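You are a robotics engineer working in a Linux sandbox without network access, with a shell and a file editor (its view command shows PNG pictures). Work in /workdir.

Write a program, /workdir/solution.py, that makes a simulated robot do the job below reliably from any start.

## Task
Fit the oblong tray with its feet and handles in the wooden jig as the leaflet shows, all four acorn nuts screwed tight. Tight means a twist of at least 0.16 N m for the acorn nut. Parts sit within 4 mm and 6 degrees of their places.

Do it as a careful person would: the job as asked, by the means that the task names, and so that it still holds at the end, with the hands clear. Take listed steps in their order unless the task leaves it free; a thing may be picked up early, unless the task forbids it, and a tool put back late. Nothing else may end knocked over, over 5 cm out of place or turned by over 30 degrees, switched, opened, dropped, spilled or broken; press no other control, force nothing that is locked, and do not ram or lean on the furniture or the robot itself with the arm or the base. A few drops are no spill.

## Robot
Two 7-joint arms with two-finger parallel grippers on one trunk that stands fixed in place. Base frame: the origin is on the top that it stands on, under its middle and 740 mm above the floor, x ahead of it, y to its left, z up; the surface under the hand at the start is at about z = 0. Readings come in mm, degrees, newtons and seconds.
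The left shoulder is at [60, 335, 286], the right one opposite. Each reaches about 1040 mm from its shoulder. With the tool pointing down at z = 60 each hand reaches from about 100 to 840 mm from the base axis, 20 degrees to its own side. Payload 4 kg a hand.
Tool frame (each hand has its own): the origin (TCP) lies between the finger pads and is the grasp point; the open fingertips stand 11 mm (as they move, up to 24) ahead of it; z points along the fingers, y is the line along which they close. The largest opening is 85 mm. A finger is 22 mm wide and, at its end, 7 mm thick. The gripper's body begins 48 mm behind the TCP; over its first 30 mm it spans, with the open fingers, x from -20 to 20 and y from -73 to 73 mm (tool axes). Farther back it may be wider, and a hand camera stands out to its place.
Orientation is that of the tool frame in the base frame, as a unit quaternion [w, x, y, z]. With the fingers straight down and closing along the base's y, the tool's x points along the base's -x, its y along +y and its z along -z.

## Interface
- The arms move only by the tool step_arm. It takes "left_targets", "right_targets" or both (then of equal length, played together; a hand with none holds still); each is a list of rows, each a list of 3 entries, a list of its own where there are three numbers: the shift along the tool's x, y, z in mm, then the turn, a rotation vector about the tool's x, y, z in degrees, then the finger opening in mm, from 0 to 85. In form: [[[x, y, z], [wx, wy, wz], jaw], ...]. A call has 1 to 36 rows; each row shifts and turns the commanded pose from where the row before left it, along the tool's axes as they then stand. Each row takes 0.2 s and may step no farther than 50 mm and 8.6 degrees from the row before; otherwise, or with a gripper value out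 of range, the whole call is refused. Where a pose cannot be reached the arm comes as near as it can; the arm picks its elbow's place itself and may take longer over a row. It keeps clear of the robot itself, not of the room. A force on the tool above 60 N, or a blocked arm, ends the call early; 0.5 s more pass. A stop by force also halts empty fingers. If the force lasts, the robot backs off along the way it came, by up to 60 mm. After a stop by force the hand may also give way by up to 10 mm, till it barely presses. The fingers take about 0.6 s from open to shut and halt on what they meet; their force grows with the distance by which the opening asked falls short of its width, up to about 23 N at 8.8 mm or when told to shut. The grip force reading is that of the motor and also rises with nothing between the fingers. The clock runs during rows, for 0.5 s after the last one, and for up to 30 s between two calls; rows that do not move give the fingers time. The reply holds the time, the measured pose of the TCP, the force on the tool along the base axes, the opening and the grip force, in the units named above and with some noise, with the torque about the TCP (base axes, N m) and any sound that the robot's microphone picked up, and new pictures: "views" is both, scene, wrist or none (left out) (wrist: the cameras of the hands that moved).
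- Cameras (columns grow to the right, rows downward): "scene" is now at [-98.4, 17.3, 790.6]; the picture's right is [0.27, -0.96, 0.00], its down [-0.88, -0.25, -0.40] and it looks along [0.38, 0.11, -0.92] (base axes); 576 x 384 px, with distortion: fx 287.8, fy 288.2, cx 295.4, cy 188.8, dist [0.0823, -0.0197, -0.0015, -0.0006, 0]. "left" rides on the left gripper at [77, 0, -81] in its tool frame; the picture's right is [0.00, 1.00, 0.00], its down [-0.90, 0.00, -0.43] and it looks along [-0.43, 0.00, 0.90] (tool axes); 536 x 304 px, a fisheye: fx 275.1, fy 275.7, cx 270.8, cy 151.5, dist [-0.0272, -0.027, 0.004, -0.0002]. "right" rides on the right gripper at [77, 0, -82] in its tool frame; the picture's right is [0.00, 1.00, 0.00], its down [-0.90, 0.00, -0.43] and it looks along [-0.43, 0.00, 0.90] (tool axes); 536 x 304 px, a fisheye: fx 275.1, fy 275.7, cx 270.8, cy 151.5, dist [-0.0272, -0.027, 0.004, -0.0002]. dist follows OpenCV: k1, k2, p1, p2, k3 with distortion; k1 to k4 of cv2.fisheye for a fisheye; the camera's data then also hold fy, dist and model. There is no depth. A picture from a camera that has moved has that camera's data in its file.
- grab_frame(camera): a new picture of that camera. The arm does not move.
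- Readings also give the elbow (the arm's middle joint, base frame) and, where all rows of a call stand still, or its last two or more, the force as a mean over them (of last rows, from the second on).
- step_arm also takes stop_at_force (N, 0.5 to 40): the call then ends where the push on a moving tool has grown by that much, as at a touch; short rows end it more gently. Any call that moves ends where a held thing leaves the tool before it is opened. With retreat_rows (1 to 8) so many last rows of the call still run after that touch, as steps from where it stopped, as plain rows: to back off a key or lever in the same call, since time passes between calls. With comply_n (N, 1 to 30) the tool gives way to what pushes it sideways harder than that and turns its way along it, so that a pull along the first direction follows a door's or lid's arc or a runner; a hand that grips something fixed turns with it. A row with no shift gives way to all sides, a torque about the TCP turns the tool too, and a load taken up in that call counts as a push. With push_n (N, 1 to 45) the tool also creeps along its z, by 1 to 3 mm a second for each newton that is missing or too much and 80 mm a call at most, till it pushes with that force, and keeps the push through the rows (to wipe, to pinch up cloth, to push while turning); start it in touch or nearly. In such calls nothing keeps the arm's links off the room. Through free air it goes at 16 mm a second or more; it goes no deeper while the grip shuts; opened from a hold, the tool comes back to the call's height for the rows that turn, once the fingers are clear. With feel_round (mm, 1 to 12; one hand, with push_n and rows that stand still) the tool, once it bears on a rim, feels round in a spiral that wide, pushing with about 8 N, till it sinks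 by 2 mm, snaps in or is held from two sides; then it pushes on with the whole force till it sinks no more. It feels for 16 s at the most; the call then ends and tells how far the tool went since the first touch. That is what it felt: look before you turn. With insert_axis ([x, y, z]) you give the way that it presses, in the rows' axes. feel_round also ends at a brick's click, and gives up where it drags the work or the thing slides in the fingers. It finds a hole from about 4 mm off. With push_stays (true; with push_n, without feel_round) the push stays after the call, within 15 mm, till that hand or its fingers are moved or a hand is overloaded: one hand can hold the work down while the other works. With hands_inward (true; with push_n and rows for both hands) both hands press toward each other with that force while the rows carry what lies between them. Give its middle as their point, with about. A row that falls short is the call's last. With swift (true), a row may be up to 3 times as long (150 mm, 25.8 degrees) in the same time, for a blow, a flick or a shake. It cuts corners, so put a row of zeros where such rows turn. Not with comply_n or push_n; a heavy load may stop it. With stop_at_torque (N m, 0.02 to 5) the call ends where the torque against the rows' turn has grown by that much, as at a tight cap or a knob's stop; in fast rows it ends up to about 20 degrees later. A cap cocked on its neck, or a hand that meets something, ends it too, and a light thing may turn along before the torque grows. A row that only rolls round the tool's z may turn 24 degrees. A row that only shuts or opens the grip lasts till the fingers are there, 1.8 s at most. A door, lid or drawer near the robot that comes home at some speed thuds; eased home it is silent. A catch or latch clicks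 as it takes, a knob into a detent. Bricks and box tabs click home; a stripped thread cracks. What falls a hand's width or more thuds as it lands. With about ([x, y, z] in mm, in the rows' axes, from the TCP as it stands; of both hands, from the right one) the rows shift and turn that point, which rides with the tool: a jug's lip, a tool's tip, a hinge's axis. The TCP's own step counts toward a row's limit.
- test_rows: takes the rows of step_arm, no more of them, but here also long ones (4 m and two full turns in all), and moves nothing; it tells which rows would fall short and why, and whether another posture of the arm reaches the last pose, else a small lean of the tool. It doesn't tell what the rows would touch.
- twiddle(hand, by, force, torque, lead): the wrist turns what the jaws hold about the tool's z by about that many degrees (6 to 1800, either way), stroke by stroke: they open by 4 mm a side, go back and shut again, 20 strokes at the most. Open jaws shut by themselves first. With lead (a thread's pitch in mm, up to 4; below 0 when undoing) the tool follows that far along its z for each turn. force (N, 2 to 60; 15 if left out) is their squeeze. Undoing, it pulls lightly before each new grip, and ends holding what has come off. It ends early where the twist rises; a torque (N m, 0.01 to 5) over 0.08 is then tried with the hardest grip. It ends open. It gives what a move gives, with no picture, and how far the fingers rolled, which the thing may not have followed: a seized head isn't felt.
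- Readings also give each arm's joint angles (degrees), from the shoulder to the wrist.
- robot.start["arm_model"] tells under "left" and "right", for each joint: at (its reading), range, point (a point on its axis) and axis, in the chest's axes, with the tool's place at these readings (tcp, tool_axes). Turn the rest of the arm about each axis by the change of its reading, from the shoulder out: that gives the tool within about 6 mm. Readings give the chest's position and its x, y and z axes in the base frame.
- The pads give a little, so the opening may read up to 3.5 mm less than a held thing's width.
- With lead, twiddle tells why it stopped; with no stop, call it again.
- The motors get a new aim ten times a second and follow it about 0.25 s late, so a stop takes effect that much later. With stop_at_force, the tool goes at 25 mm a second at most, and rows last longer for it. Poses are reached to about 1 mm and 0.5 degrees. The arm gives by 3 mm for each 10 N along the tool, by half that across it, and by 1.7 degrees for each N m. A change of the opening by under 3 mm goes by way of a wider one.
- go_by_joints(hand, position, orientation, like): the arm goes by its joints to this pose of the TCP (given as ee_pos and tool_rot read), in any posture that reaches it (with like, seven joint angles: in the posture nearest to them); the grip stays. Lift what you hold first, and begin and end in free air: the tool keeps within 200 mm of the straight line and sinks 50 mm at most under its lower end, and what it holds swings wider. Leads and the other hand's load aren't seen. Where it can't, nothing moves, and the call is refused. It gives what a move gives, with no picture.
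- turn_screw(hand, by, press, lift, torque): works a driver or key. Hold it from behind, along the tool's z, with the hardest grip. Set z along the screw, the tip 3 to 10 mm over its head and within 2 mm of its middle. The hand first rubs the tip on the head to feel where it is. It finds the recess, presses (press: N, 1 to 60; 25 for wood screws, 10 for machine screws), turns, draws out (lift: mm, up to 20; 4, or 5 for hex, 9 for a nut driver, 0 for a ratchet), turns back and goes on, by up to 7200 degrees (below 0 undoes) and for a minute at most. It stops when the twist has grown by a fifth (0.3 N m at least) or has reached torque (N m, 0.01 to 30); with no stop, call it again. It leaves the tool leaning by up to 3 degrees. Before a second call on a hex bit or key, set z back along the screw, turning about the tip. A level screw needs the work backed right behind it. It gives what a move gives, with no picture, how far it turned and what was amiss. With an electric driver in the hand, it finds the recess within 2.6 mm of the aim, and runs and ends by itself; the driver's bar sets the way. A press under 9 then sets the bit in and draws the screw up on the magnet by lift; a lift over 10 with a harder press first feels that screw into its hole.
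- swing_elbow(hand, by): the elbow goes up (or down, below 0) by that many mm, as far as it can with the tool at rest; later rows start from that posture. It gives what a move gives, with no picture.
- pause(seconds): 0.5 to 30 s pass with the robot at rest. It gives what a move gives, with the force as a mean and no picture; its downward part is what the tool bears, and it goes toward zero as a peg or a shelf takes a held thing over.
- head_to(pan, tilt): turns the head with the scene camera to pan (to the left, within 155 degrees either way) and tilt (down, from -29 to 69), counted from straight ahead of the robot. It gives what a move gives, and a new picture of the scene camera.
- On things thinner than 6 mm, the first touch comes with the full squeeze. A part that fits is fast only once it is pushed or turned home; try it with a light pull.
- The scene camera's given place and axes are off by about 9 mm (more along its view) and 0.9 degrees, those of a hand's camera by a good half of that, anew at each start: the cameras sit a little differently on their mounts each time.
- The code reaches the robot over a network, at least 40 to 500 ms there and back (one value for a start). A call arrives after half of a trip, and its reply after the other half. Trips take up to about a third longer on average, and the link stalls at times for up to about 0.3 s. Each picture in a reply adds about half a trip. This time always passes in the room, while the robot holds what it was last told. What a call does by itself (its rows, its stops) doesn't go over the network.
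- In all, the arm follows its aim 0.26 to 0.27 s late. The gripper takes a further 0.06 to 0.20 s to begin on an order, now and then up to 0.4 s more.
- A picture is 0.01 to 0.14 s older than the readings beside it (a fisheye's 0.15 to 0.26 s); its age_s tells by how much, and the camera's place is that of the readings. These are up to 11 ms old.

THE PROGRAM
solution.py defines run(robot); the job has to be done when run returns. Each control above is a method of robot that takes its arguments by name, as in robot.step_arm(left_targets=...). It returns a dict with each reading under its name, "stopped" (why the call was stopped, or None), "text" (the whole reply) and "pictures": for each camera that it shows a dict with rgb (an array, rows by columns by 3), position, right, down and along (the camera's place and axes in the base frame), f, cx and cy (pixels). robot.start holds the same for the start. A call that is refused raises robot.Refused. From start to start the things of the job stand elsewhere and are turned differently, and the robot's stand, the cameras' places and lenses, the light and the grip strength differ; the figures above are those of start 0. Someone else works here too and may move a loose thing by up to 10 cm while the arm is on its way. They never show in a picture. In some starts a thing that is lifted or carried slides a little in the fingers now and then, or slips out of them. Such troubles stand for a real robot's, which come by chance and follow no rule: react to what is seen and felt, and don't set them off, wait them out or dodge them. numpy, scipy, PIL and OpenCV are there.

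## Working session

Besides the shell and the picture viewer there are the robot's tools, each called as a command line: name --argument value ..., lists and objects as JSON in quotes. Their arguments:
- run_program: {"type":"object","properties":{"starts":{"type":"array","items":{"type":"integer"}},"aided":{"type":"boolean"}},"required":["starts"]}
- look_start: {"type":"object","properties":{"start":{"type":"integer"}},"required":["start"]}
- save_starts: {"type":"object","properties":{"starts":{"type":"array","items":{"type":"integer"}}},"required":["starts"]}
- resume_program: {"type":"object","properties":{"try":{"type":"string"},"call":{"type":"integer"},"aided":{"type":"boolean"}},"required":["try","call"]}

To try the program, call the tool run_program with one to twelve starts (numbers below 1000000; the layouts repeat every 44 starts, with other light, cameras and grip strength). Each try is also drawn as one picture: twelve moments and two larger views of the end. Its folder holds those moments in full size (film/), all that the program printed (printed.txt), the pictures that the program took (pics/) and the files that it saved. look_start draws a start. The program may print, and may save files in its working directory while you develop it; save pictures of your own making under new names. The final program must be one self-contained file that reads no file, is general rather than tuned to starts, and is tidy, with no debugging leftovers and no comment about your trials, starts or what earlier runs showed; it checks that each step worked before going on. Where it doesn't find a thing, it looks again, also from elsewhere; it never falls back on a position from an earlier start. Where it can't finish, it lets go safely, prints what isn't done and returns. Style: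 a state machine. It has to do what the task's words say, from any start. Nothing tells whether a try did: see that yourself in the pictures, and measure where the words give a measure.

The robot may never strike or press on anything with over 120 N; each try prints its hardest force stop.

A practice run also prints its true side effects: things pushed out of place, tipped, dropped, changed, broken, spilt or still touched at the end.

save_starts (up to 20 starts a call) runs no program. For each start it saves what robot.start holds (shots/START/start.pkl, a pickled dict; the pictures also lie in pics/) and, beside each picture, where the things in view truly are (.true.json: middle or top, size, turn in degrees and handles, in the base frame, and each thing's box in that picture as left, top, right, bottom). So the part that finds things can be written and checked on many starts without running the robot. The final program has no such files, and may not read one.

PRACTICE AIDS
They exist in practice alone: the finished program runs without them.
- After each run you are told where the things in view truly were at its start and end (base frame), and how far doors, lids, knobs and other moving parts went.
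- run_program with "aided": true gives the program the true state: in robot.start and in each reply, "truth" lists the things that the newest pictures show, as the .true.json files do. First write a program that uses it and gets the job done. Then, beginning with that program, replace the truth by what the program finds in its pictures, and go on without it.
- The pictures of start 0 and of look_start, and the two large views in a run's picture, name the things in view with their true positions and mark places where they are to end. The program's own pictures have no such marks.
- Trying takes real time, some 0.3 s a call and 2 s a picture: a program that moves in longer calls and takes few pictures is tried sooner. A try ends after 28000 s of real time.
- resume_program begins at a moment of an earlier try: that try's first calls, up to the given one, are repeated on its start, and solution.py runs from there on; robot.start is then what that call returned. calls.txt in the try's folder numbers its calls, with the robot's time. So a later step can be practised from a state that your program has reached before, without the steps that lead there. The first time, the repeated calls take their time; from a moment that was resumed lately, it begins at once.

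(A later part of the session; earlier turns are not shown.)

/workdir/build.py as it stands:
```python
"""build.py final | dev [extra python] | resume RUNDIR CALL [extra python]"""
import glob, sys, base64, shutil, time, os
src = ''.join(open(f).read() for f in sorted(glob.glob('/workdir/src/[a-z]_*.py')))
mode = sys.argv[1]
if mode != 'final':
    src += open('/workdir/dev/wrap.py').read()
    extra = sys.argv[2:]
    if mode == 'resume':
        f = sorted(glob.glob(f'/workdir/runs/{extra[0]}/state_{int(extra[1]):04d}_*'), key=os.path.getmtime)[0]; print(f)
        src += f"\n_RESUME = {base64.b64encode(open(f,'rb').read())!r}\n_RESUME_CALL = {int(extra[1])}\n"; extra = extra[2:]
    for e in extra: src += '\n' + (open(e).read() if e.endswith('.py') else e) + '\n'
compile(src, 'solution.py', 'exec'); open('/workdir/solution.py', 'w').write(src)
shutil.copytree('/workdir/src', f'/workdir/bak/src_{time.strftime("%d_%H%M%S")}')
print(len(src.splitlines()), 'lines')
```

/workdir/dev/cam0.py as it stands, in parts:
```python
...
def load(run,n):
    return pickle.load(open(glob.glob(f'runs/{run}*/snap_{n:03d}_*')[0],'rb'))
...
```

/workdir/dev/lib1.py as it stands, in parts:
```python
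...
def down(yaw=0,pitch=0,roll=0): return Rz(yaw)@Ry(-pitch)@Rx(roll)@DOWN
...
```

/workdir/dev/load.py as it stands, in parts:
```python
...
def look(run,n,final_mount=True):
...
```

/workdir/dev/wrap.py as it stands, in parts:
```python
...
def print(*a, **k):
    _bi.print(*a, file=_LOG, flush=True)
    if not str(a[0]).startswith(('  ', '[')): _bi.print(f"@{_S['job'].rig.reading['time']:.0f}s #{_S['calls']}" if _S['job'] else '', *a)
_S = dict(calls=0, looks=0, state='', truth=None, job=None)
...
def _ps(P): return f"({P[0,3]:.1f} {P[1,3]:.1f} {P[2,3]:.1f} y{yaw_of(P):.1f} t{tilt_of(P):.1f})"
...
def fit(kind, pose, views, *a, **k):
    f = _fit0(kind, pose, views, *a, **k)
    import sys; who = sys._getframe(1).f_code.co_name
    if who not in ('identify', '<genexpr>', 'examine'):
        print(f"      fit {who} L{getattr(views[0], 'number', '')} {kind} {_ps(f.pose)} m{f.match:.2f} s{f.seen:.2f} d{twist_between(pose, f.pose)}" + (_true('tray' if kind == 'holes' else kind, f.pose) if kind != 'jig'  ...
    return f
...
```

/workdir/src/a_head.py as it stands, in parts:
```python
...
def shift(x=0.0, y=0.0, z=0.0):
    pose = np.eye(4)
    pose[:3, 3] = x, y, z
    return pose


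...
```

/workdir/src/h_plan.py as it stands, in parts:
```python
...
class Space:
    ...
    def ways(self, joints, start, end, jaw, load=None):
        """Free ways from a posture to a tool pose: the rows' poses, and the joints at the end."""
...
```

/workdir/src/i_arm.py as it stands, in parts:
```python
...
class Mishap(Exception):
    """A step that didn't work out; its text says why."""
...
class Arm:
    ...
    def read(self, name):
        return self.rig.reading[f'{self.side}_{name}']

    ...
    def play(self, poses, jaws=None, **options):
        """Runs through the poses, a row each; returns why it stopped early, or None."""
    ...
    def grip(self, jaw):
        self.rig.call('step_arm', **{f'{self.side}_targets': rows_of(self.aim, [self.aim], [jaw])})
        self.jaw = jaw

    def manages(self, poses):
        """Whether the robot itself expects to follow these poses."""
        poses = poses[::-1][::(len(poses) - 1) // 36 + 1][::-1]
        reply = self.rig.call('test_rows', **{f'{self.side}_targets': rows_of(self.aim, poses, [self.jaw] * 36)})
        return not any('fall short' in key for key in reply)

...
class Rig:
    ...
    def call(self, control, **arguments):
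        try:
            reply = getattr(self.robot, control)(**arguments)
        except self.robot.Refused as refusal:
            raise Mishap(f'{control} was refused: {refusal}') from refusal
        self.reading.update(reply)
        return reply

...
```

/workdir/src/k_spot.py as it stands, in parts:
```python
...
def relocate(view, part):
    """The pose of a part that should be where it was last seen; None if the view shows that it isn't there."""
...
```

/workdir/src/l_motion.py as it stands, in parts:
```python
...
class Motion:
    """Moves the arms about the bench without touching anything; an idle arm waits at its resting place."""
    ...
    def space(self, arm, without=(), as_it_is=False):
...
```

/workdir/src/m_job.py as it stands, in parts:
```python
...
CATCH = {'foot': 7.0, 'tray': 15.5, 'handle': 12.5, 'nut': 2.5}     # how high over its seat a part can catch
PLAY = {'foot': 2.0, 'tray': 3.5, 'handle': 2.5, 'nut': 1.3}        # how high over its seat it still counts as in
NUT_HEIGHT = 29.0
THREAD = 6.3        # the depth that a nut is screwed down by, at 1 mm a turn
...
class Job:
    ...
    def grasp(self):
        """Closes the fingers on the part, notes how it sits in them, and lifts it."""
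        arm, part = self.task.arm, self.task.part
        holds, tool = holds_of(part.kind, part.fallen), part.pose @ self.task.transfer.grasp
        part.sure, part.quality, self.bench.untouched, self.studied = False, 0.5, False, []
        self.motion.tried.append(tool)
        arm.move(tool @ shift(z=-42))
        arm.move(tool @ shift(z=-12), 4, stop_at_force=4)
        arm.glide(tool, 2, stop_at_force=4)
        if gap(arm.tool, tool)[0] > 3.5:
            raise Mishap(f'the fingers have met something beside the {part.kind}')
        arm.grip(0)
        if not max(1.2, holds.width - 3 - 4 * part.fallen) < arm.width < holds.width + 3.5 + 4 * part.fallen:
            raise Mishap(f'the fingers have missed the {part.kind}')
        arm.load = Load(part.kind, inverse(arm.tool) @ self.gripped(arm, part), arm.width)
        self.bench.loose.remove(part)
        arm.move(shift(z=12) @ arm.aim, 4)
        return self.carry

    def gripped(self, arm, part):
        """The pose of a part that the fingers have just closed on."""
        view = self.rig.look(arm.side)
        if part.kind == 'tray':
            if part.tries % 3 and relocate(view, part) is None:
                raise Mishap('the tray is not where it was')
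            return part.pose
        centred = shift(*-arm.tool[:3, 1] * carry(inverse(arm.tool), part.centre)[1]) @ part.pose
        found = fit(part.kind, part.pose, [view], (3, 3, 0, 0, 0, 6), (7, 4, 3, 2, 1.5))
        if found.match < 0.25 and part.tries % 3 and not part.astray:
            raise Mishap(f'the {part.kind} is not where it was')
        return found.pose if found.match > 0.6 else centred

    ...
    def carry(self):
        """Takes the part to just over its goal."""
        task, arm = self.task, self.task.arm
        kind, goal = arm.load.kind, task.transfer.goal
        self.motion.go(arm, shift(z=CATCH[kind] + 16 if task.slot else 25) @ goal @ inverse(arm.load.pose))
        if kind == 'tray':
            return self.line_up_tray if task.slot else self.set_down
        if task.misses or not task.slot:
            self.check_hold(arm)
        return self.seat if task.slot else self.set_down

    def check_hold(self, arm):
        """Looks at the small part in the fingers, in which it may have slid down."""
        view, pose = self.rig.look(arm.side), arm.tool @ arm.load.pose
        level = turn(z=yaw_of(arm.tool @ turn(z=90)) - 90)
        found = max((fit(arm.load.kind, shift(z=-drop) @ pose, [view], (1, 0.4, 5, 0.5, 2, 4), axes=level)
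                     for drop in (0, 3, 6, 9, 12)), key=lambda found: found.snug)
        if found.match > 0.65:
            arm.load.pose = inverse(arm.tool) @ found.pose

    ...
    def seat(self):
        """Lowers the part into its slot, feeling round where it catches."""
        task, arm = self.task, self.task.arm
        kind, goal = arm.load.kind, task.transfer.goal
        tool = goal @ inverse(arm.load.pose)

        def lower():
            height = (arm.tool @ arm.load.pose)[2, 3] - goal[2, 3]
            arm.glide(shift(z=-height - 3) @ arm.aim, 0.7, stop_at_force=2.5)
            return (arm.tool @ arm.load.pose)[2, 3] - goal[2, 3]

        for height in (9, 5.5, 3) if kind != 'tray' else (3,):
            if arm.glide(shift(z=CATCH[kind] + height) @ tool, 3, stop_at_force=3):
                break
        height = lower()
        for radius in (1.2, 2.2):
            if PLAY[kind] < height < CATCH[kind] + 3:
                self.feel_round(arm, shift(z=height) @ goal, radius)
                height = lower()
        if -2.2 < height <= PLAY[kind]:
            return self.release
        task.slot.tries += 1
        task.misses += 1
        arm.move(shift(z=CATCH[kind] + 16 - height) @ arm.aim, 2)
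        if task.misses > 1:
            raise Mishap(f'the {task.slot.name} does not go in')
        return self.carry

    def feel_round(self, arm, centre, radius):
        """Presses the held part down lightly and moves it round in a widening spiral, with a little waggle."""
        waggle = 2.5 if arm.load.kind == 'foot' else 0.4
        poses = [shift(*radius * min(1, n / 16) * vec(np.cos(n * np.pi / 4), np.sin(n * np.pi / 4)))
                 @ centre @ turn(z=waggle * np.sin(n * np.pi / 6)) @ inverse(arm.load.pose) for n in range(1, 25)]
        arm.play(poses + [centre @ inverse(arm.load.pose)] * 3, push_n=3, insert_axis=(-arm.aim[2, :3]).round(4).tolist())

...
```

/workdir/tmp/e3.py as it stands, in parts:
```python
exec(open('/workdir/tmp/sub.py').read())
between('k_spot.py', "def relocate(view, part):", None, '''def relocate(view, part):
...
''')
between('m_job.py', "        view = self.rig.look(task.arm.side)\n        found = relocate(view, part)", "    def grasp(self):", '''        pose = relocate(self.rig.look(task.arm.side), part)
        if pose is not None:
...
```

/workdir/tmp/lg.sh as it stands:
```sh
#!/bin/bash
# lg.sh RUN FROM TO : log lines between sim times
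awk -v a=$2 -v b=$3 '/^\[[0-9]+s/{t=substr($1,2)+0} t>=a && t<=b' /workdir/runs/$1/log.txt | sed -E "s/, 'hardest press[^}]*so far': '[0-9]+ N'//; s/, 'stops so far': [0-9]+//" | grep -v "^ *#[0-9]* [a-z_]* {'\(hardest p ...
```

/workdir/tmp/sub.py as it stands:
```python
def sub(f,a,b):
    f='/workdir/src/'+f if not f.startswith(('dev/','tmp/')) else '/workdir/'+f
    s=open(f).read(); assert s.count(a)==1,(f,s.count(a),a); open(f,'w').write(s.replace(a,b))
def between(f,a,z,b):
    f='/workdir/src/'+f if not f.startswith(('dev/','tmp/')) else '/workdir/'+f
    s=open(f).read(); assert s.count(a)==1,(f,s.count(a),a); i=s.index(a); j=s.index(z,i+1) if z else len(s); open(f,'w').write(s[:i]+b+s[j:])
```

View /workdir/tmp/m.png

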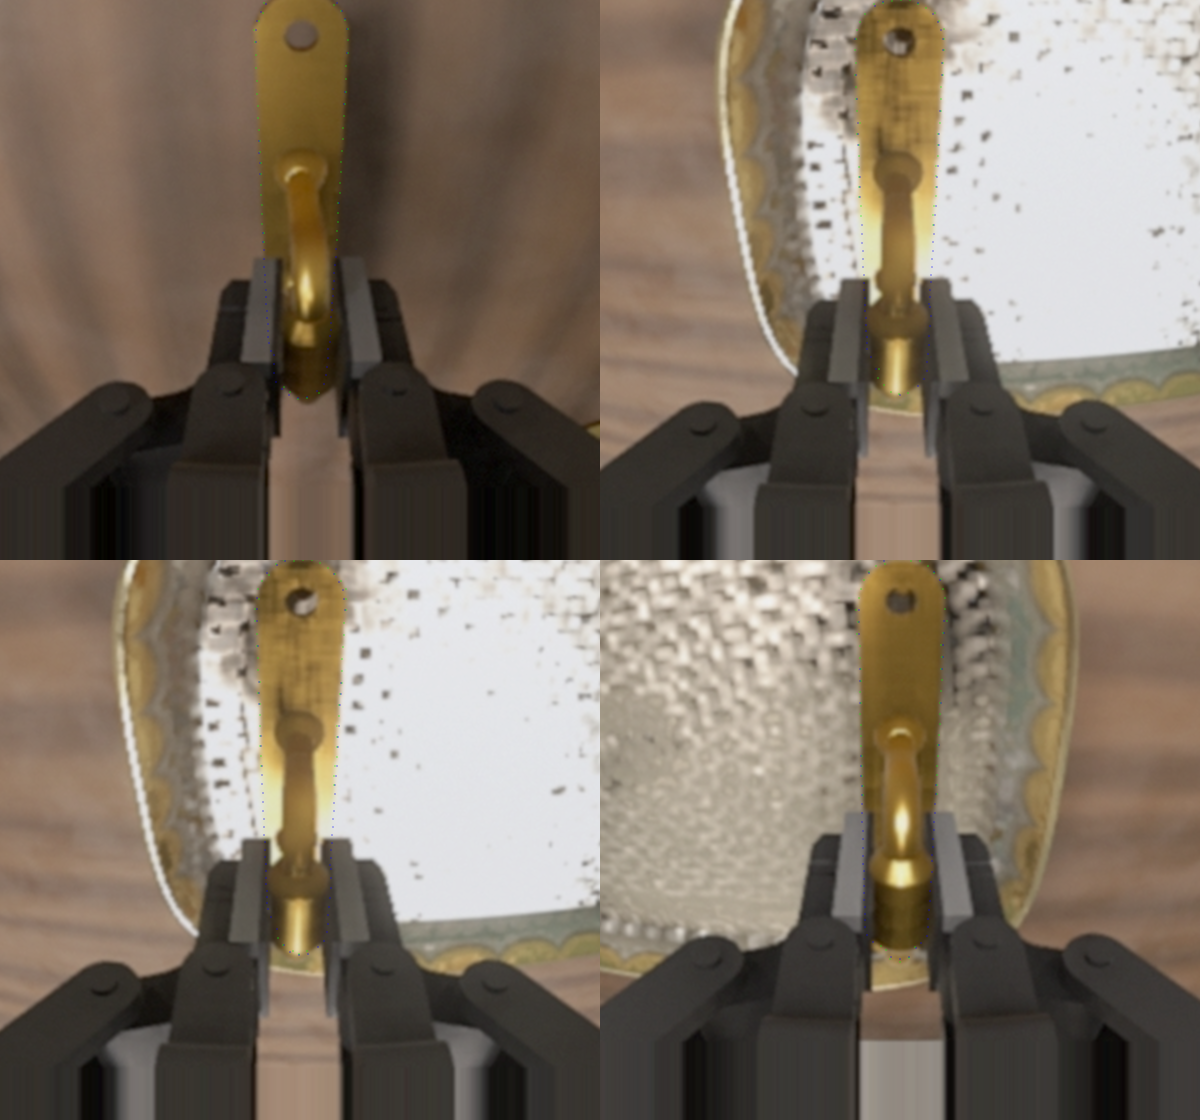

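```bash
cd /workdir && cat > tmp/e4.py <<'EOF'
exec(open('/workdir/tmp/sub.py').read())
sub('m_job.py', """        arm.grip(0)
        if not max(1.2,""", """        if part.kind == 'tray' and part.tries % 3 and relocate(self.rig.look(arm.side), part) is None:
            raise Mishap('the tray is not where it was')
        arm.grip(0)
        if not max(1.2,""")
between('m_job.py', "        view = self.rig.look(arm.side)\n        if part.kind == 'tray':\n            if part.tries", "        centred =", """        if part.kind == 'tray':
            return part.pose
""")
sub('m_job.py', "found = fit(part.kind, part.pose, [view], (3, 3, 0, 0, 0, 6), (7, 4, 3, 2, 1.5))", "found = fit(part.kind, part.pose, [self.rig.look(arm.side)], (3, 3, 0, 0, 0, 6), (7, 4, 3, 2, 1.5))")
between('m_job.py', "        if kind == 'tray':\n            return self.line_up_tray if", "    def check_hold", """        if not task.slot:
            return self.set_down
        if task.misses and kind in ('foot', 'nut'):
            self.check_hold(arm)
        return self.line_up_tray if kind == 'tray' else self.seat

""")
sub('m_job.py', '"""Looks at the small part in the fingers, in which it may have slid down."""', '"""Looks at the foot or nut in the fingers, in which it may have slid down."""')
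between('m_job.py', "        height = lower()\n        for radius in (1.2, 2.2):", "        task.slot.tries += 1", """        first = height = lower()
        for radius in (1.2, 2.2, None):
            if -2.2 < height <= PLAY[kind] or 0 < height < first - 0.75 * CATCH[kind] and kind != 'nut':
                return self.release
            if radius and 0 < height < CATCH[kind] + SLIDE:
                self.feel_round(arm, shift(z=height) @ goal, radius)
                height = lower()
""")
sub('m_job.py', """PLAY = {'foot': 2.0, 'tray': 3.5, 'handle': 2.5, 'nut': 1.3}        # how high over its seat it still counts as in
""", """PLAY = {'foot': 2.0, 'tray': 3.5, 'handle': 9.0, 'nut': 1.3}        # how high over its seat it still counts as in
SLIDE = 8.0         # how far a part may have slid down in the fingers
""")
EOF
python3 tmp/e4.py; cat > dev/x_slip.py <<'EOF'
# practice harness: let go of carried parts at random moments, to test the recovery
_H = dict(rng=None, n=0)
_travel0 = Motion.travel
def _travel(self, arm, end, jaw=None):
    if _H['rng'] is None: _H['rng'] = np.random.default_rng(int(abs(self.bench.jig[0, 3]) * 1000) % 9973)
    rng = _H['rng']
    if arm.load and _S['state'] == 'carry' and _H['n'] < 3 and rng.random() < {'tray': 0.3, 'foot': 0.15, 'handle': 0.25, 'nut': 0.2}[arm.load.kind]:
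        way = next((w for w, _ in itertools.islice(self.space(arm, as_it_is=True).ways(arm.joints, arm.aim, end, arm.width, arm.load), 4) if arm.manages(w)), None)
        if way:
            _H['n'] += 1; n = len(way); k = int(rng.integers(max(1, n - 4), n + 1) if rng.random() < 0.6 else rng.integers(1, n + 1))
            arm.play(way[:k]); kind = arm.load.kind; at = arm.tool @ arm.load.pose
            arm.grip(arm.width + (25 if kind == 'tray' else 10)); self.rig.call('pause', seconds=1.5); arm.grip(0)
            print(f'HARNESS drop {kind} at {_ps(at)} row {k}/{n} width {arm.width}')
            if not arm.holding: raise Mishap(f'the {kind} has slipped out of the fingers')
    return _travel0(self, arm, end, jaw)
Motion.travel = _travel
EOF
python3 build.py dev dev/x_slip.py; sed -n '/def seat/,/def feel_round/p' src/m_job.py
```

```text
2429 lines
    def seat(self):
        """Lowers the part into its slot, feeling round where it catches."""
        task, arm = self.task, self.task.arm
        kind, goal = arm.load.kind, task.transfer.goal
        tool = goal @ inverse(arm.load.pose)

        def lower():
            height = (arm.tool @ arm.load.pose)[2, 3] - goal[2, 3]
            arm.glide(shift(z=-height - 3) @ arm.aim, 0.7, stop_at_force=2.5)
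            return (arm.tool @ arm.load.pose)[2, 3] - goal[2, 3]

        for height in (9, 5.5, 3) if kind != 'tray' else (3,):
            if arm.glide(shift(z=CATCH[kind] + height) @ tool, 3, stop_at_force=3):
                break
        first = height = lower()
        for radius in (1.2, 2.2, None):
            if -2.2 < height <= PLAY[kind] or 0 < height < first - 0.75 * CATCH[kind] and kind != 'nut':
                return self.release
            if radius and 0 < height < CATCH[kind] + SLIDE:
                self.feel_round(arm, shift(z=height) @ goal, radius)
                height = lower()
        task.slot.tries += 1
        task.misses += 1
        arm.move(shift(z=CATCH[kind] + 16 - height) @ arm.aim, 2)
        if task.misses > 1:
            raise Mishap(f'the {task.slot.name} does not go in')
        return self.carry

    def feel_round(self, arm, centre, radius):
```

run_program --starts '[13,14,16,17,18,19,20,21,22,23,24,25]' --aided true

```text
start 13: the program ran to its end; ended at 525 s after 383 calls; force stops 0; side effects: none; picture: runs/031_start13/film.png
truly, at the start (base frame, mm): tray foot middle [228.0, 24.0, 24.0], turned -148.0 degrees; tray foot middle [581.0, 158.0, 24.0], turned -84.0 degrees; tray foot middle [160.0, 57.0, 24.0], turned -153.0 degrees; tray foot middle [524.0, 164.0, 24.0], turned 133.0 degrees; oblong tray middle [864.0, 69.0, 12.0], turned -112.0 degrees; tray handle middle [370.0, -37.0, 25.0], turned 174.0 degrees; tray handle middle [498.0, 306.0, 25.0], turned 39.0 degrees; acorn nut middle [315.0, -48.0, 15.0], turned -78.0 degrees; acorn nut middle [250.0, -147.0, 15.0], turned -126.0 degrees; acorn nut middle [404.0, 66.0, 15.0], turned 11.0 degrees; acorn nut middle [201.0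, 287.0, 15.0], turned -48.0 degrees; leaflet middle [708.0, -250.0, 133.0], turned 178.0 degrees
truly, at the end (base frame, mm): tray foot middle [498.0, 72.0, 35.0], turned 180.0 degrees; tray foot middle [702.0, 72.0, 35.0], turned -90.0 degrees; tray foot middle [498.0, -32.0, 35.0], turned 180.0 degrees; oblong tray middle [600.0, 20.0, 55.0], turned -180.0 degrees; tray handle middle [370.0, -37.0, 25.0], turned 174.0 degrees; tray handle middle [498.0, 306.0, 25.0], turned 39.0 degrees; acorn nut middle [315.0, -48.0, 15.0], turned -78.0 degrees; acorn nut middle [250.0, -147.0, 15.0], turned -126.0 degrees; acorn nut middle [464.0, 183.0, 15.0], turned 12.0 degrees; acorn nut middle [201.0, 287.0, 15.0], turned -48.0 degrees
@476s #345 HARNESS drop tray at (619.0 13.6 74.6 y3.8 t0.2) row 20/21 width 2.6
@510s #375 the tray's holes can't be lined up
@510s #375 there is no place to set the tray down
@525s #383 not done: tray, handle 1, handle 2, nut 1, nut 2, nut 3, nut 4
@525s #383 END 525s calls 383 looks 71 cpu 31 mishaps 1

start 14: the program ran to its end; ended at 2163 s after 956 calls; force stops 0; side effects: none; picture: runs/031_start14/film.png
truly, at the start (base frame, mm): tray foot middle [232.0, 94.0, 24.0], turned -33.0 degrees; tray foot middle [146.0, -237.0, 24.0], turned 17.0 degrees; tray foot middle [443.0, -3.0, 24.0], turned 109.0 degrees; tray foot middle [377.0, -207.0, 24.0], turned -28.0 degrees; oblong tray middle [397.0, 376.0, 12.0], turned -104.0 degrees; tray handle middle [557.0, -359.0, 25.0], turned 87.0 degrees; tray handle middle [287.0, -338.0, 25.0], turned 59.0 degrees; acorn nut middle [229.0, -435.0, 15.0], turned -25.0 degrees; acorn nut middle [177.0, -55.0, 15.0], turned 168.0 degrees; acorn nut middle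 [385.0, -502.0, 15.0], turned -61.0 degrees; acorn nut middle [416.0, -159.0, 15.0], turned 166.0 degrees; leaflet middle [613.0, -63.0, 133.0], turned -81.0 degrees
truly, at the end (base frame, mm): tray foot middle [382.0, -102.0, 35.0], turned 0.0 degrees; tray foot middle [382.0, 102.0, 35.0], turned 89.0 degrees; tray foot middle [278.0, -102.0, 35.0], turned 0.0 degrees; oblong tray middle [330.0, 0.0, 55.0], turned -90.0 degrees; tray handle middle [330.0, -102.0, 71.0], turned 90.0 degrees; tray handle middle [330.0, 102.0, 71.0], turned -90.0 degrees; acorn nut middle [278.0, -102.0, 64.0], turned 11.0 degrees; acorn nut middle [382.0, 102.0, 64.0], turned -177.0 degrees; acorn nut middle [382.0, -102.0, 64.0], turned -54.0 degrees; acorn nut middle [278.0, 102.0, 64.0], turned -76.0 degrees
@280s #140 HARNESS drop foot at (275.1 102.3 69.4 y0.2 t0.2) row 1/3 width 0.2
@280s #140 the foot has slipped out of the fingers
@1138s #603 HARNESS drop nut at (399.1 212.2 70.8 y-136.0 t0.7) row 2/5 width 0.2
@1138s #603 the nut has slipped out of the fingers
@2162s #956 the tray is fitted and its four nuts are tight
@2162s #956 END 2162s calls 956 looks 143 cpu 82 mishaps 2

start 16: the program ran to its end; ended at 2620 s after 1366 calls; force stops 0; side effects: none; picture: runs/031_start16/film.png
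truly, at the start (base frame, mm): tray foot middle [292.0, -65.0, 24.0], turned 122.0 degrees; tray foot middle [277.0, 208.0, 24.0], turned -50.0 degrees; tray foot middle [363.0, -147.0, 24.0], turned -78.0 degrees; tray foot middle [108.0, -200.0, 24.0], turned -167.0 degrees; oblong tray middle [346.0, 424.0, 12.0], turned 81.0 degrees; tray handle middle [499.0, -133.0, 25.0], turned -177.0 degrees; tray handle middle [349.0, -401.0, 25.0], turned -155.0 degrees; acorn nut middle [354.0, -275.0, 15.0], turned -79.0 degrees; acorn nut middle [112.0, -53.0, 15.0], turned -38.0 degrees; acorn nut middle [407.0, -177.0, 15.0], turned -16.0 degrees; acorn nut middle [600.0, -209.0, 15.0], turned -162.0 degrees; leaflet middle [613.0, 184.0, 133.0], turned -96.0 degrees
truly, at the end (base frame, mm): tray foot middle [328.0, -2.0, 35.0], turned -90.0 degrees; tray foot middle [432.0, -2.0, 35.0], turned -90.0 degrees; oblong tray middle [379.0, 100.0, 55.0], turned -90.0 degrees; tray handle middle [379.0, 202.0, 71.0], turned -90.0 degrees; tray handle middle [379.0, -2.0, 71.0], turned 90.0 degrees; acorn nut middle [495.0, -104.0, 15.0], turned -168.0 degrees; acorn nut middle [328.0, 202.0, 64.0], turned 32.0 degrees; acorn nut middle [432.0, 202.0, 64.0], turned -6.0 degrees; acorn nut middle [399.0, -134.0, 15.0], turned -34.0 degrees
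@346s #198 HARNESS drop foot at (362.3 -79.7 69.8 y69.2 t0.1) row 10/14 width 0.1
@346s #198 the foot has slipped out of the fingers
@395s #230 HARNESS drop foot at (433.0 -3.1 33.9 y89.9 t0.1) row 7/7 width 5.5
@395s #230 the foot has slipped out of the fingers
@1010s #475 the nut has slipped out of the fingers
@1271s #622 HARNESS drop nut at (496.5 -105.4 40.6 y0.3 t1.3) row 1/5 width 0.2
@1271s #622 the nut has slipped out of the fingers
@1886s #959 the nut 3 does not go in
@2613s #1364 no hand can pick up a nut
@2613s #1364 no hand can pick up a nut
@2613s #1364 no hand can pick up a nut
@2613s #1364 no hand can pick up a nut
@2613s #1364 no hand can pick up a nut
@2620s #1366 not done: nut 3, nut 4
@2620s #1366 END 2620s calls 1366 looks 219 cpu 166 mishaps 10

start 17: the program ran to its end; ended at 3610 s after 2020 calls; force stops 0; side effects: none; picture: runs/031_start17/film.png
truly, at the start (base frame, mm): tray foot middle [204.0, -415.0, 24.0], turned -14.0 degrees; tray foot middle [151.0, -312.0, 24.0], turned -65.0 degrees; tray foot middle [332.0, -493.0, 24.0], turned -96.0 degrees; tray foot middle [291.0, -298.0, 24.0], turned -76.0 degrees; oblong tray middle [288.0, 229.0, 12.0], turned -168.0 degrees; tray handle middle [312.0, -578.0, 25.0], turned 106.0 degrees; tray handle middle [380.0, -183.0, 25.0], turned -44.0 degrees; acorn nut middle [341.0, -297.0, 15.0], turned -90.0 degrees; acorn nut middle [196.0, -261.0, 15.0], turned 78.0 degrees; acorn nut middle [186.0, -535.0, 15.0], turned 76.0 degrees; acorn nut middle [319.0, -400.0, 15.0], turned 25.0 degrees; leaflet middle [584.0, -12.0, 133.0], turned -86.0 degrees
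truly, at the end (base frame, mm): tray foot middle [228.0, -152.0, 35.0], turned -90.0 degrees; oblong tray middle [280.0, -50.0, 55.0], turned 90.0 degrees; tray handle middle [281.0, -151.0, 71.0], turned 90.0 degrees; tray handle middle [280.0, 52.0, 71.0], turned -90.0 degrees; acorn nut middle [332.0, 52.0, 64.0], turned -108.0 degrees; acorn nut middle [228.0, 52.0, 64.0], turned 105.0 degrees; acorn nut middle [228.0, -152.0, 70.0], turned 16.0 degrees
@730s #453 HARNESS drop nut at (235.0 13.4 114.9 y0.3 t0.0) row 10/12 width 0.0
@730s #453 the nut has slipped out of the fingers
@1321s #731 HARNESS drop nut at (258.8 -212.1 114.8 y45.5 t0.4) row 9/12 width 0.1
@1321s #731 the nut has slipped out of the fingers
@1370s #763 HARNESS drop nut at (228.4 -152.2 114.3 y-60.1 t0.4) row 12/13 width 0.4
@1370s #763 the nut has slipped out of the fingers
@3603s #2017 not to be found: a nut
@3610s #2020 not done: nut 3, nut 4
@3610s #2020 END 3610s calls 2020 looks 380 cpu 154 mishaps 3

start 18: the program ran to its end; ended at 1863 s after 990 calls; force stops 0; side effects: none; picture: runs/031_start18/film.png
truly, at the start (base frame, mm): tray foot middle [269.0, -284.0, 24.0], turned 149.0 degrees; tray foot middle [426.0, -104.0, 24.0], turned -160.0 degrees; tray foot middle [422.0, 29.0, 24.0], turned -175.0 degrees; tray foot middle [483.0, -267.0, 24.0], turned 0.0 degrees; oblong tray middle [359.0, 434.0, 12.0], turned -1.0 degrees; tray handle middle [415.0, -178.0, 25.0], turned 124.0 degrees; tray handle middle [211.0, -74.0, 25.0], turned -163.0 degrees; acorn nut middle [205.0, -229.0, 15.0], turned 28.0 degrees; acorn nut middle [343.0, -273.0, 15.0], turned -88.0 degrees; acorn nut middle [205.0, 146.0, 15.0], turned 18.0 degrees; acorn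 nut middle [47.0, -164.0, 15.0], turned -178.0 degrees; leaflet middle [632.0, 33.0, 133.0], turned -89.0 degrees
truly, at the end (base frame, mm): tray foot middle [382.0, 48.0, 35.0], turned -90.0 degrees; oblong tray middle [329.0, 150.0, 55.0], turned -90.0 degrees; tray handle middle [329.0, 48.0, 71.0], turned 90.0 degrees; tray handle middle [331.0, 252.0, 71.0], turned -90.0 degrees; acorn nut middle [382.0, 252.0, 64.0], turned 41.0 degrees; acorn nut middle [382.0, 48.0, 64.0], turned -106.0 degrees; acorn nut middle [278.0, 252.0, 64.0], turned 12.0 degrees; acorn nut middle [278.0, 48.0, 64.0], turned -180.0 degrees
@743s #505 HARNESS drop tray at (348.3 195.9 74.3 y104.6 t0.5) row 23/27 width 0.0
@743s #505 the tray has slipped out of the fingers
@838s #559 the foot 4 has not stayed in its place
@949s #634 HARNESS drop foot at (423.2 -101.7 70.4 y75.5 t0.2) row 9/14 width 0.2
@949s #634 the foot has slipped out of the fingers
@986s #665 HARNESS drop foot at (381.5 49.3 34.0 y89.8 t0.3) row 7/7 width 5.3
@986s #665 the foot has slipped out of the fingers
@1863s #990 the tray is fitted and its four nuts are tight
@1863s #990 END 1863s calls 990 looks 150 cpu 69 mishaps 4

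start 19: the program ran to its end; ended at 2319 s after 1214 calls; force stops 0; side effects: none; picture: runs/031_start19/film.png
truly, at the start (base frame, mm): tray foot middle [495.0, -25.0, 24.0], turned -146.0 degrees; tray foot middle [497.0, -96.0, 24.0], turned 64.0 degrees; tray foot middle [460.0, -337.0, 24.0], turned 47.0 degrees; tray foot middle [412.0, -119.0, 24.0], turned 59.0 degrees; oblong tray middle [305.0, 351.0, 12.0], turned 9.0 degrees; tray handle middle [521.0, 70.0, 25.0], turned 172.0 degrees; tray handle middle [196.0, -289.0, 25.0], turned 6.0 degrees; acorn nut middle [395.0, -263.0, 15.0], turned 149.0 degrees; acorn nut middle [360.0, -150.0, 15.0], turned 171.0 degrees; acorn nut middle [236.0, 31.0, 15.0], turned 76.0 degrees; acorn nut middle [496.0, -161.0, 15.0], turned 18.0 degrees; leaflet middle [692.0, 109.0, 133.0], turned -91.0 degrees
truly, at the end (base frame, mm): tray foot middle [328.0, 152.0, 35.0], turned 178.0 degrees; tray foot middle [432.0, 152.0, 35.0], turned 88.0 degrees; oblong tray middle [379.0, 50.0, 55.0], turned -90.0 degrees; tray handle middle [380.0, 153.0, 71.0], turned -90.0 degrees; tray handle middle [379.0, -52.0, 71.0], turned 90.0 degrees; acorn nut middle [328.0, -52.0, 64.0], turned 159.0 degrees; acorn nut middle [432.0, -52.0, 64.0], turned -18.0 degrees; acorn nut middle [328.0, 152.0, 64.0], turned 84.0 degrees; acorn nut middle [432.0, 152.0, 64.0], turned 25.0 degrees
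@670s #412 HARNESS drop nut at (397.9 -167.3 41.1 y-2.5 t0.9) row 1/5 width 0.1
@670s #412 the nut has slipped out of the fingers
@800s #496 HARNESS drop nut at (402.6 -167.3 70.7 y-3.6 t1.2) row 2/5 width 0.0
@800s #496 the nut has slipped out of the fingers
@876s #547 HARNESS drop nut at (400.0 -168.4 66.3 y0.3 t0.2) row 19/21 width 0.1
@876s #547 the nut has slipped out of the fingers
@2319s #1214 the tray is fitted and its four nuts are tight
@2319s #1214 END 2319s calls 1214 looks 194 cpu 108 mishaps 3

start 20: the program ran to its end; ended at 2618 s after 1322 calls; force stops 0; side effects: none; picture: runs/031_start20/film.png
truly, at the start (base frame, mm): tray foot middle [596.0, 145.0, 24.0], turned -105.0 degrees; tray foot middle [179.0, -17.0, 24.0], turned 74.0 degrees; tray foot middle [264.0, 18.0, 24.0], turned 93.0 degrees; tray foot middle [118.0, -226.0, 24.0], turned -147.0 degrees; oblong tray middle [914.0, -70.0, 12.0], turned -178.0 degrees; tray handle middle [487.0, 155.0, 25.0], turned 82.0 degrees; tray handle middle [453.0, -153.0, 25.0], turned 124.0 degrees; acorn nut middle [386.0, 68.0, 15.0], turned 4.0 degrees; acorn nut middle [190.0, -131.0, 15.0], turned -9.0 degrees; acorn nut middle [290.0, 163.0, 15.0], turned -166.0 degrees; acorn nut middle [318.0, 93.0, 15.0], turned -154.0 degrees; leaflet middle [480.0, -347.0, 133.0], turned 179.0 degrees
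truly, at the end (base frame, mm): tray foot middle [448.0, 22.0, 35.0], turned 179.0 degrees; tray foot middle [652.0, 22.0, 35.0], turned -91.0 degrees; oblong tray middle [550.0, -30.0, 55.0], turned 180.0 degrees; tray handle middle [652.0, -30.0, 71.0], turned 180.0 degrees; tray handle middle [448.0, -30.0, 71.0], turned 180.0 degrees; acorn nut middle [652.0, 22.0, 64.0], turned -67.0 degrees; acorn nut middle [652.0, -82.0, 64.0], turned 175.0 degrees; acorn nut middle [448.0, 22.0, 64.0], turned 174.0 degrees; acorn nut middle [448.0, -82.0, 64.0], turned -150.0 degrees
@179s #106 the left arm was stopped on its way: stopped in row 8 (left hand): the arm was blocked; the commanded pose is now the measured one
@191s #113 HARNESS drop tray at (911.4 21.6 52.8 y0.2 t0.1) row 5/7 width 0.2
@191s #113 the tray has slipped out of the fingers
@237s #139 the foot has slipped out of the fingers
@349s #207 HARNESS drop foot at (444.6 24.4 72.4 y90.0 t0.2) row 7/8 width 0.0
@349s #207 the foot has slipped out of the fingers
@503s #300 HARNESS drop foot at (342.9 -3.9 69.8 y56.0 t0.3) row 4/10 width 0.0
@503s #300 the foot has slipped out of the fingers
@1754s #1032 the handle has slipped out of the fingers
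@2617s #1322 the tray is fitted and its four nuts are tight
@2617s #1322 END 2617s calls 1322 looks 211 cpu 103 mishaps 6

start 21: the program ran to its end; ended at 1905 s after 1011 calls; force stops 0; side effects: none; picture: runs/031_start21/film.png
truly, at the start (base frame, mm): tray foot middle [239.0, 61.0, 24.0], turned 48.0 degrees; tray foot middle [569.0, 169.0, 24.0], turned 33.0 degrees; tray foot middle [211.0, -145.0, 24.0], turned -73.0 degrees; tray foot middle [291.0, -133.0, 24.0], turned -158.0 degrees; oblong tray middle [938.0, 37.0, 12.0], turned 3.0 degrees; tray handle middle [440.0, -140.0, 25.0], turned -73.0 degrees; tray handle middle [351.0, 12.0, 25.0], turned -84.0 degrees; acorn nut middle [367.0, -68.0, 15.0], turned 39.0 degrees; acorn nut middle [464.0, 174.0, 15.0], turned 89.0 degrees; acorn nut middle [111.0, 116.0, 15.0], turned 115.0 degrees; acorn nut middle [296.0, 242.0, 15.0], turned 115.0 degrees; leaflet middle [598.0, -291.0, 133.0], turned -179.0 degrees
truly, at the end (base frame, mm): tray foot middle [652.0, 22.0, 35.0], turned 0.0 degrees; tray foot middle [448.0, -82.0, 35.0], turned -92.0 degrees; tray foot middle [652.0, -82.0, 35.0], turned 179.0 degrees; oblong tray middle [550.0, -30.0, 55.0], turned 0.0 degrees; tray handle middle [652.0, -30.0, 71.0], turned 0.0 degrees; tray handle middle [448.0, -30.0, 71.0], turned 0.0 degrees; acorn nut middle [652.0, 22.0, 64.0], turned -48.0 degrees; acorn nut middle [652.0, -82.0, 64.0], turned 87.0 degrees; acorn nut middle [448.0, -82.0, 64.0], turned 102.0 degrees; acorn nut middle [448.0, 22.0, 64.0], turned 123.0 degrees
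@167s #111 HARNESS drop tray at (914.6 57.0 61.9 y0.2 t0.3) row 6/8 width 0.1
@167s #111 the tray has slipped out of the fingers
@295s #187 the foot 2 does not go in
@588s #406 HARNESS drop nut at (303.5 -72.7 47.4 y135.0 t0.3) row 4/5 width 0.0
@588s #406 the nut has slipped out of the fingers
@650s #453 HARNESS drop nut at (247.0 -28.5 76.6 y30.0 t81.3) row 4/21 width 0.0
@650s #453 the nut has slipped out of the fingers
@1905s #1011 the tray is fitted and its four nuts are tight
@1905s #1011 END 1905s calls 1011 looks 159 cpu 81 mishaps 4

start 22: the program ran to its end; ended at 1764 s after 905 calls; force stops 0; side effects: none; picture: runs/031_start22/film.png
truly, at the start (base frame, mm): tray foot middle [424.0, -52.0, 24.0], turned 153.0 degrees; tray foot middle [382.0, 140.0, 24.0], turned 27.0 degrees; tray foot middle [235.0, -315.0, 24.0], turned 105.0 degrees; tray foot middle [172.0, -321.0, 24.0], turned -96.0 degrees; oblong tray middle [292.0, 363.0, 12.0], turned -63.0 degrees; tray handle middle [430.0, -386.0, 25.0], turned 83.0 degrees; tray handle middle [181.0, -401.0, 25.0], turned 69.0 degrees; acorn nut middle [92.0, -84.0, 15.0], turned -105.0 degrees; acorn nut middle [132.0, 54.0, 15.0], turned 177.0 degrees; acorn nut middle [330.0, -204.0, 15.0], turned -87.0 degrees; acorn nut middle [354.0, -300.0, 15.0], turned 4.0 degrees; leaflet middle [589.0, 38.0, 133.0], turned -85.0 degrees
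truly, at the end (base frame, mm): tray foot middle [332.0, -52.0, 35.0], turned -92.0 degrees; oblong tray middle [280.0, 51.0, 55.0], turned -90.0 degrees; tray handle middle [280.0, 153.0, 71.0], turned -90.0 degrees; tray handle middle [280.0, -51.0, 71.0], turned 90.0 degrees; acorn nut middle [332.0, 152.0, 64.0], turned -65.0 degrees; acorn nut middle [228.0, 152.0, 64.0], turned 119.0 degrees; acorn nut middle [228.0, -52.0, 64.0], turned -74.0 degrees; acorn nut middle [332.0, -52.0, 64.0], turned -49.0 degrees
@402s #267 HARNESS drop tray at (290.3 67.0 115.2 y91.4 t0.3) row 22/25 width 0.0
@402s #267 the tray has slipped out of the fingers
@445s #292 HARNESS drop tray at (337.2 235.8 180.8 y67.0 t0.4) row 14/35 width 0.1
@445s #292 the tray has slipped out of the fingers
@488s #316 HARNESS drop tray at (281.9 394.6 73.9 y87.8 t1.1) row 13/17 width 0.0
@488s #316 the tray has slipped out of the fingers
@973s #619 the handle 1 does not go in
@1764s #905 the tray is fitted and its four nuts are tight
@1764s #905 END 1764s calls 905 looks 131 cpu 64 mishaps 4

start 23: the program ran to its end; ended at 1615 s after 796 calls; force stops 0; side effects: none; picture: runs/031_start23/film.png
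truly, at the start (base frame, mm): tray foot middle [351.0, 114.0, 24.0], turned -120.0 degrees; tray foot middle [591.0, -133.0, 24.0], turned -86.0 degrees; tray foot middle [432.0, 128.0, 24.0], turned -170.0 degrees; tray foot middle [301.0, 97.0, 24.0], turned -167.0 degrees; oblong tray middle [877.0, 19.0, 12.0], turned -121.0 degrees; tray handle middle [226.0, -226.0, 25.0], turned 72.0 degrees; tray handle middle [207.0, 53.0, 25.0], turned -7.0 degrees; acorn nut middle [256.0, -46.0, 15.0], turned -24.0 degrees; acorn nut middle [630.0, 74.0, 15.0], turned -47.0 degrees; acorn nut middle [340.0, -239.0, 15.0], turned 68.0 degrees; acorn nut middle [382.0, -91.0, 15.0], turned 44.0 degrees; leaflet middle [641.0, -353.0, 133.0], turned -180.0 degrees
truly, at the end (base frame, mm): tray foot middle [448.0, -82.0, 35.0], turned 179.0 degrees; oblong tray middle [551.0, -31.0, 55.0], turned 180.0 degrees; tray handle middle [449.0, -30.0, 71.0], turned 180.0 degrees; tray handle middle [653.0, -30.0, 71.0], turned 180.0 degrees; acorn nut middle [448.0, 22.0, 64.0], turned -21.0 degrees; acorn nut middle [652.0, 22.0, 64.0], turned -56.0 degrees; acorn nut middle [448.0, -82.0, 64.0], turned -15.0 degrees; acorn nut middle [652.0, -82.0, 64.0], turned -48.0 degrees
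@230s #146 HARNESS drop foot at (651.7 -80.4 67.9 y-90.1 t0.2) row 1/3 width 0.2
@230s #146 the foot has slipped out of the fingers
@361s #239 HARNESS drop foot at (373.7 91.8 69.3 y67.5 t0.4) row 3/7 width 0.0
@361s #239 the foot has slipped out of the fingers
@436s #297 HARNESS drop foot at (448.9 -81.8 68.7 y-89.8 t0.4) row 10/11 width 0.0
@436s #297 the foot has slipped out of the fingers
@1615s #796 the tray is fitted and its four nuts are tight
@1615s #796 END 1615s calls 796 looks 111 cpu 53 mishaps 3

start 24: the program ran to its end; ended at 13060 s after 6496 calls; force stops 0; side effects: none; picture: runs/031_start24/film.png
truly, at the start (base frame, mm): tray foot middle [231.0, -164.0, 24.0], turned 20.0 degrees; tray foot middle [474.0, -8.0, 24.0], turned 2.0 degrees; tray foot middle [456.0, -340.0, 24.0], turned 167.0 degrees; tray foot middle [342.0, -458.0, 24.0], turned 26.0 degrees; oblong tray middle [382.0, 388.0, 12.0], turned 179.0 degrees; tray handle middle [489.0, -108.0, 25.0], turned -99.0 degrees; tray handle middle [390.0, -206.0, 25.0], turned 27.0 degrees; acorn nut middle [351.0, -324.0, 15.0], turned 82.0 degrees; acorn nut middle [283.0, -18.0, 15.0], turned 150.0 degrees; acorn nut middle [298.0, -193.0, 15.0], turned -128.0 degrees; acorn nut middle [283.0, -105.0, 15.0], turned 81.0 degrees; leaflet middle [705.0, 69.0, 133.0], turned -88.0 degrees
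truly, at the end (base frame, mm): tray foot middle [328.0, 152.0, 35.0], turned 0.0 degrees; tray foot middle [328.0, -52.0, 35.0], turned 180.0 degrees; oblong tray middle [382.0, 50.0, 55.0], turned 90.0 degrees; tray handle middle [381.0, 153.0, 71.0], turned -90.0 degrees; tray handle middle [381.0, -52.0, 71.0], turned 90.0 degrees; acorn nut middle [497.0, -201.0, 15.0], turned 81.0 degrees; acorn nut middle [529.0, 88.0, 15.0], turned 12.0 degrees; acorn nut middle [529.0, -105.0, 15.0], turned -176.0 degrees; acorn nut middle [529.0, -8.0, 15.0], turned 120.0 degrees
@1323s #673 HARNESS drop nut at (318.8 -9.7 67.6 y7.2 t0.1) row 3/11 width 0.1
@1323s #673 the nut has slipped out of the fingers
@1837s #941 HARNESS drop tray at (378.9 52.3 75.4 y90.2 t0.0) row 27/27 width 3.8
@1959s #1008 HARNESS drop handle at (407.8 125.6 115.9 y86.2 t0.1) row 13/15 width 0.0
@1959s #1008 the handle has slipped out of the fingers
@13059s #6496 not done: nut 1, nut 2, nut 3, nut 4
@13059s #6496 END 13059s calls 6496 looks 1301 cpu 758 mishaps 2

start 25: the program ran to its end; ended at 1827 s after 1003 calls; force stops 0; side effects: none; picture: runs/031_start25/film.png
truly, at the start (base frame, mm): tray foot middle [523.0, -75.0, 24.0], turned 26.0 degrees; tray foot middle [294.0, 130.0, 24.0], turned 66.0 degrees; tray foot middle [188.0, 152.0, 24.0], turned -14.0 degrees; tray foot middle [424.0, 185.0, 24.0], turned -112.0 degrees; oblong tray middle [895.0, 166.0, 12.0], turned 40.0 degrees; tray handle middle [364.0, -135.0, 25.0], turned -2.0 degrees; tray handle middle [335.0, -1.0, 25.0], turned 139.0 degrees; acorn nut middle [485.0, 149.0, 15.0], turned -126.0 degrees; acorn nut middle [424.0, -69.0, 15.0], turned 111.0 degrees; acorn nut middle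 [212.0, 77.0, 15.0], turned 67.0 degrees; acorn nut middle [211.0, -25.0, 15.0], turned 68.0 degrees; leaflet middle [628.0, -289.0, 133.0], turned -174.0 degrees
truly, at the end (base frame, mm): tray foot middle [702.0, 72.0, 35.0], turned -1.0 degrees; tray foot middle [498.0, 72.0, 35.0], turned 90.0 degrees; tray foot middle [498.0, -32.0, 35.0], turned -92.0 degrees; oblong tray middle [601.0, 19.0, 55.0], turned 0.0 degrees; tray handle middle [499.0, 19.0, 71.0], turned 0.0 degrees; tray handle middle [702.0, 19.0, 71.0], turned 0.0 degrees; acorn nut middle [498.0, 72.0, 64.0], turned -97.0 degrees; acorn nut middle [702.0, 72.0, 64.0], turned -160.0 degrees; acorn nut middle [498.0, -32.0, 64.0], turned -106.0 degrees; acorn nut middle [702.0, -32.0, 64.0], turned -71.0 degrees
@254s #183 HARNESS drop foot at (452.9 16.9 69.7 y-75.9 t0.1) row 11/14 width 0.1
@254s #183 the foot has slipped out of the fingers
@602s #438 HARNESS drop nut at (399.9 151.9 46.5 y0.1 t0.2) row 5/6 width 0.0
@602s #438 the nut has slipped out of the fingers
@1038s #742 HARNESS drop handle at (421.3 -77.5 113.5 y-1.6 t0.2) row 5/9 width 0.0
@1038s #742 the handle has slipped out of the fingers
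@1827s #1003 the tray is fitted and its four nuts are tight
@1827s #1003 END 1827s calls 1003 looks 154 cpu 83 mishaps 3
```

```bash
cd /workdir; for s in 13 14 16 17 18 19 20 21 22 23 24 25; do echo -n "$s $(stat -c %y runs/031_start$s/log.txt | cut -c12-19) "; grep -c "plan .* -> None: [lr]" runs/031_start$s/log.txt; done; tmp/lg.sh 031_start24 1959 2700 200 | grep -v "^\[.*\] \(take_stock\|choose\)\|stock \|fit shows\|spot L[0-9]* $" | grep "plan\|examine" | head -70
```

```text
13 02:16:45 3
14 02:51:28 10
16 02:57:39 23
17 03:13:46 4
18 02:50:29 9
19 02:53:42 18
20 02:58:15 17
21 02:48:23 12
22 02:47:22 7
23 02:45:04 5
24 05:31:03 27
25 02:48:46 11
      examine L[172, 173] at [408. 125.  70.] -> handle (400.5 120.0 46.0 y80.2 t0.0) q0.75 err[-0.5 1.0 -0.7 y0.2 T0 z46]
      examine L[175, 176] at [528.  -7.  14.] -> nut (527.7 -7.4 0.0 y-1.4 t0.0) q0.95 err[-0.3 0.6 -0.5 y-0.0 T0 z0]
      examine L[175, 176, 177] at [528.  -7.  14.] -> nut (527.8 -7.1 0.0 y-131.6 t0.0) q0.94 err[-0.2 0.9 -0.5 y-0.0 T0 z0]
      examine L[178, 179] at [528.  88.  14.] -> nut (527.9 88.6 0.0 y-139.3 t0.0) q0.94 err[-0.1 0.6 -0.5 y-0.0 T0 z0]
      examine L[178, 179, 180] at [528.  88.  14.] -> nut (527.9 88.7 0.0 y138.7 t0.0) q0.60 err[-0.1 0.7 -0.5 y0.0 T0 z0]
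      examine L[181, 182] at [528.  -7.  14.] -> nut (528.5 -7.3 0.0 y3.5 t0.0) q0.93 err[0.5 0.7 -0.5 y0.0 T0 z0]
      examine L[181, 182, 183] at [528.  -7.  14.] -> nut (528.5 -7.3 0.0 y4.1 t0.0) q0.63 err[0.5 -95.3 -0.5 y-0.0 T0 z0]
      examine L[184, 185] at [529.  -7.  14.] -> nut (527.6 -6.4 -1.2 y-133.0 t6.0) q0.91 err[0.1 0.2 -1.8 y-0.0 T0 z0]
      examine L[184, 185, 186] at [529.  -7.  14.] -> nut (527.4 -7.0 -1.3 y0.7 t4.4) q0.87 err[0.2 0.3 -1.8 y-0.0 T0 z0]
      examine L[187, 188] at [529.  88.  14.] -> nut (527.9 88.0 0.0 y-82.9 t0.0) q0.80 err[-0.1 -0.0 -0.5 y-0.0 T0 z0]
      examine L[187, 188, 189] at [529.  88.  14.] -> nut (527.9 88.4 0.0 y-1.8 t0.0) q0.85 err[-0.1 0.4 -0.5 y0.0 T0 z0]
      plan handle (400.5 120.0 46.0 y80.2 t0.0) q1.00 -> None: left cost 0.5 skew 0.1 goal (432.0 312.0 0.0 y90.0 t0.0)
      examine L[193, 194] at [432. 313.  25.] -> handle (433.6 313.6 0.0 y90.9 t0.0) q0.79 err[-0.4 1.6 -0.7 y-0.1 T0 z0]
      plan nut (527.4 -7.0 -1.3 y0.7 t4.4) q1.00 -> None: left cost 0.1 skew 0.0 goal (528.0 -8.0 0.0 y0.0 t0.0)
      examine L[199, 200] at [528.  -7.  13.] -> NONE
      examine L[199, 200, 201] at [528.  -7.  13.] -> nut (528.5 -7.9 0.0 y-134.8 t0.0) q0.61 err[-0.5 0.1 -0.5 y-0.0 T0 z0]
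      examine L[202, 203] at [528.  -8.  14.] -> nut (527.8 -7.1 -1.5 y3.2 t3.2) q0.95 err[-0.5 0.4 -2.0 y0.0 T0 z0]
      examine L[202, 203, 204] at [528.  -8.  14.] -> nut (527.7 -7.5 -1.7 y3.5 t2.3) q0.91 err[-0.7 0.4 -2.2 y0.0 T0 z0]
      examine L[205, 206] at [527.  87.  14.] -> nut (527.5 88.7 -1.3 y1.4 t3.4) q0.90 err[0.2 0.3 -1.8 y0.0 T0 z0]
      examine L[205, 206, 207] at [527.  87.  14.] -> nut (527.7 88.8 -1.2 y-0.2 t3.5) q0.89 err[0.4 0.3 -1.7 y0.0 T0 z0]
      examine L[209, 210] at [528.  88.  13.] -> nut (527.7 88.5 0.0 y-132.2 t0.0) q0.90 err[-0.3 0.5 -0.5 y-0.0 T0 z0]
      examine L[209, 210, 211] at [528.  88.  13.] -> nut (527.7 88.6 0.0 y135.8 t0.0) q0.60 err[-0.3 0.6 -0.5 y-0.0 T0 z0]
      examine L[212, 213] at [528.  -8.  13.] -> nut (527.8 -7.5 -1.2 y0.0 t1.7) q0.93 err[-0.9 0.8 -1.7 y0.0 T0 z0]
      examine L[212, 213, 214] at [528.  -8.  13.] -> nut (528.1 -7.4 -1.3 y-0.8 t1.1) q0.68 err[0.0 -95.1 -1.8 y0.0 T0 z0]
      examine L[224, 225] at [286. 161.  60.] -> NONE
      examine L[224, 225, 226] at [286. 161.  60.] -> NONE
      examine L[229, 230] at [528.  88.  14.] -> nut (527.9 88.4 0.0 y-8.0 t0.0) q0.97 err[-0.1 0.4 -0.5 y0.0 T0 z0]
      examine L[229, 230, 231] at [528.  88.  14.] -> nut (527.4 88.9 -1.1 y-4.8 t4.3) q0.96 err[0.3 0.3 -1.7 y0.0 T0 z0]
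      examine L[237, 238] at [288. -78.  60.] -> NONE
      examine L[237, 238, 239] at [288. -78.  60.] -> NONE
      examine L[245, 246] at [265. 144.  60.] -> NONE
      examine L[245, 246, 247] at [265. 144.  60.] -> NONE
      examine L[248, 249] at [271. 152.  60.] -> NONE
      examine L[248, 249, 250] at [271. 152.  60.] -> NONE
```

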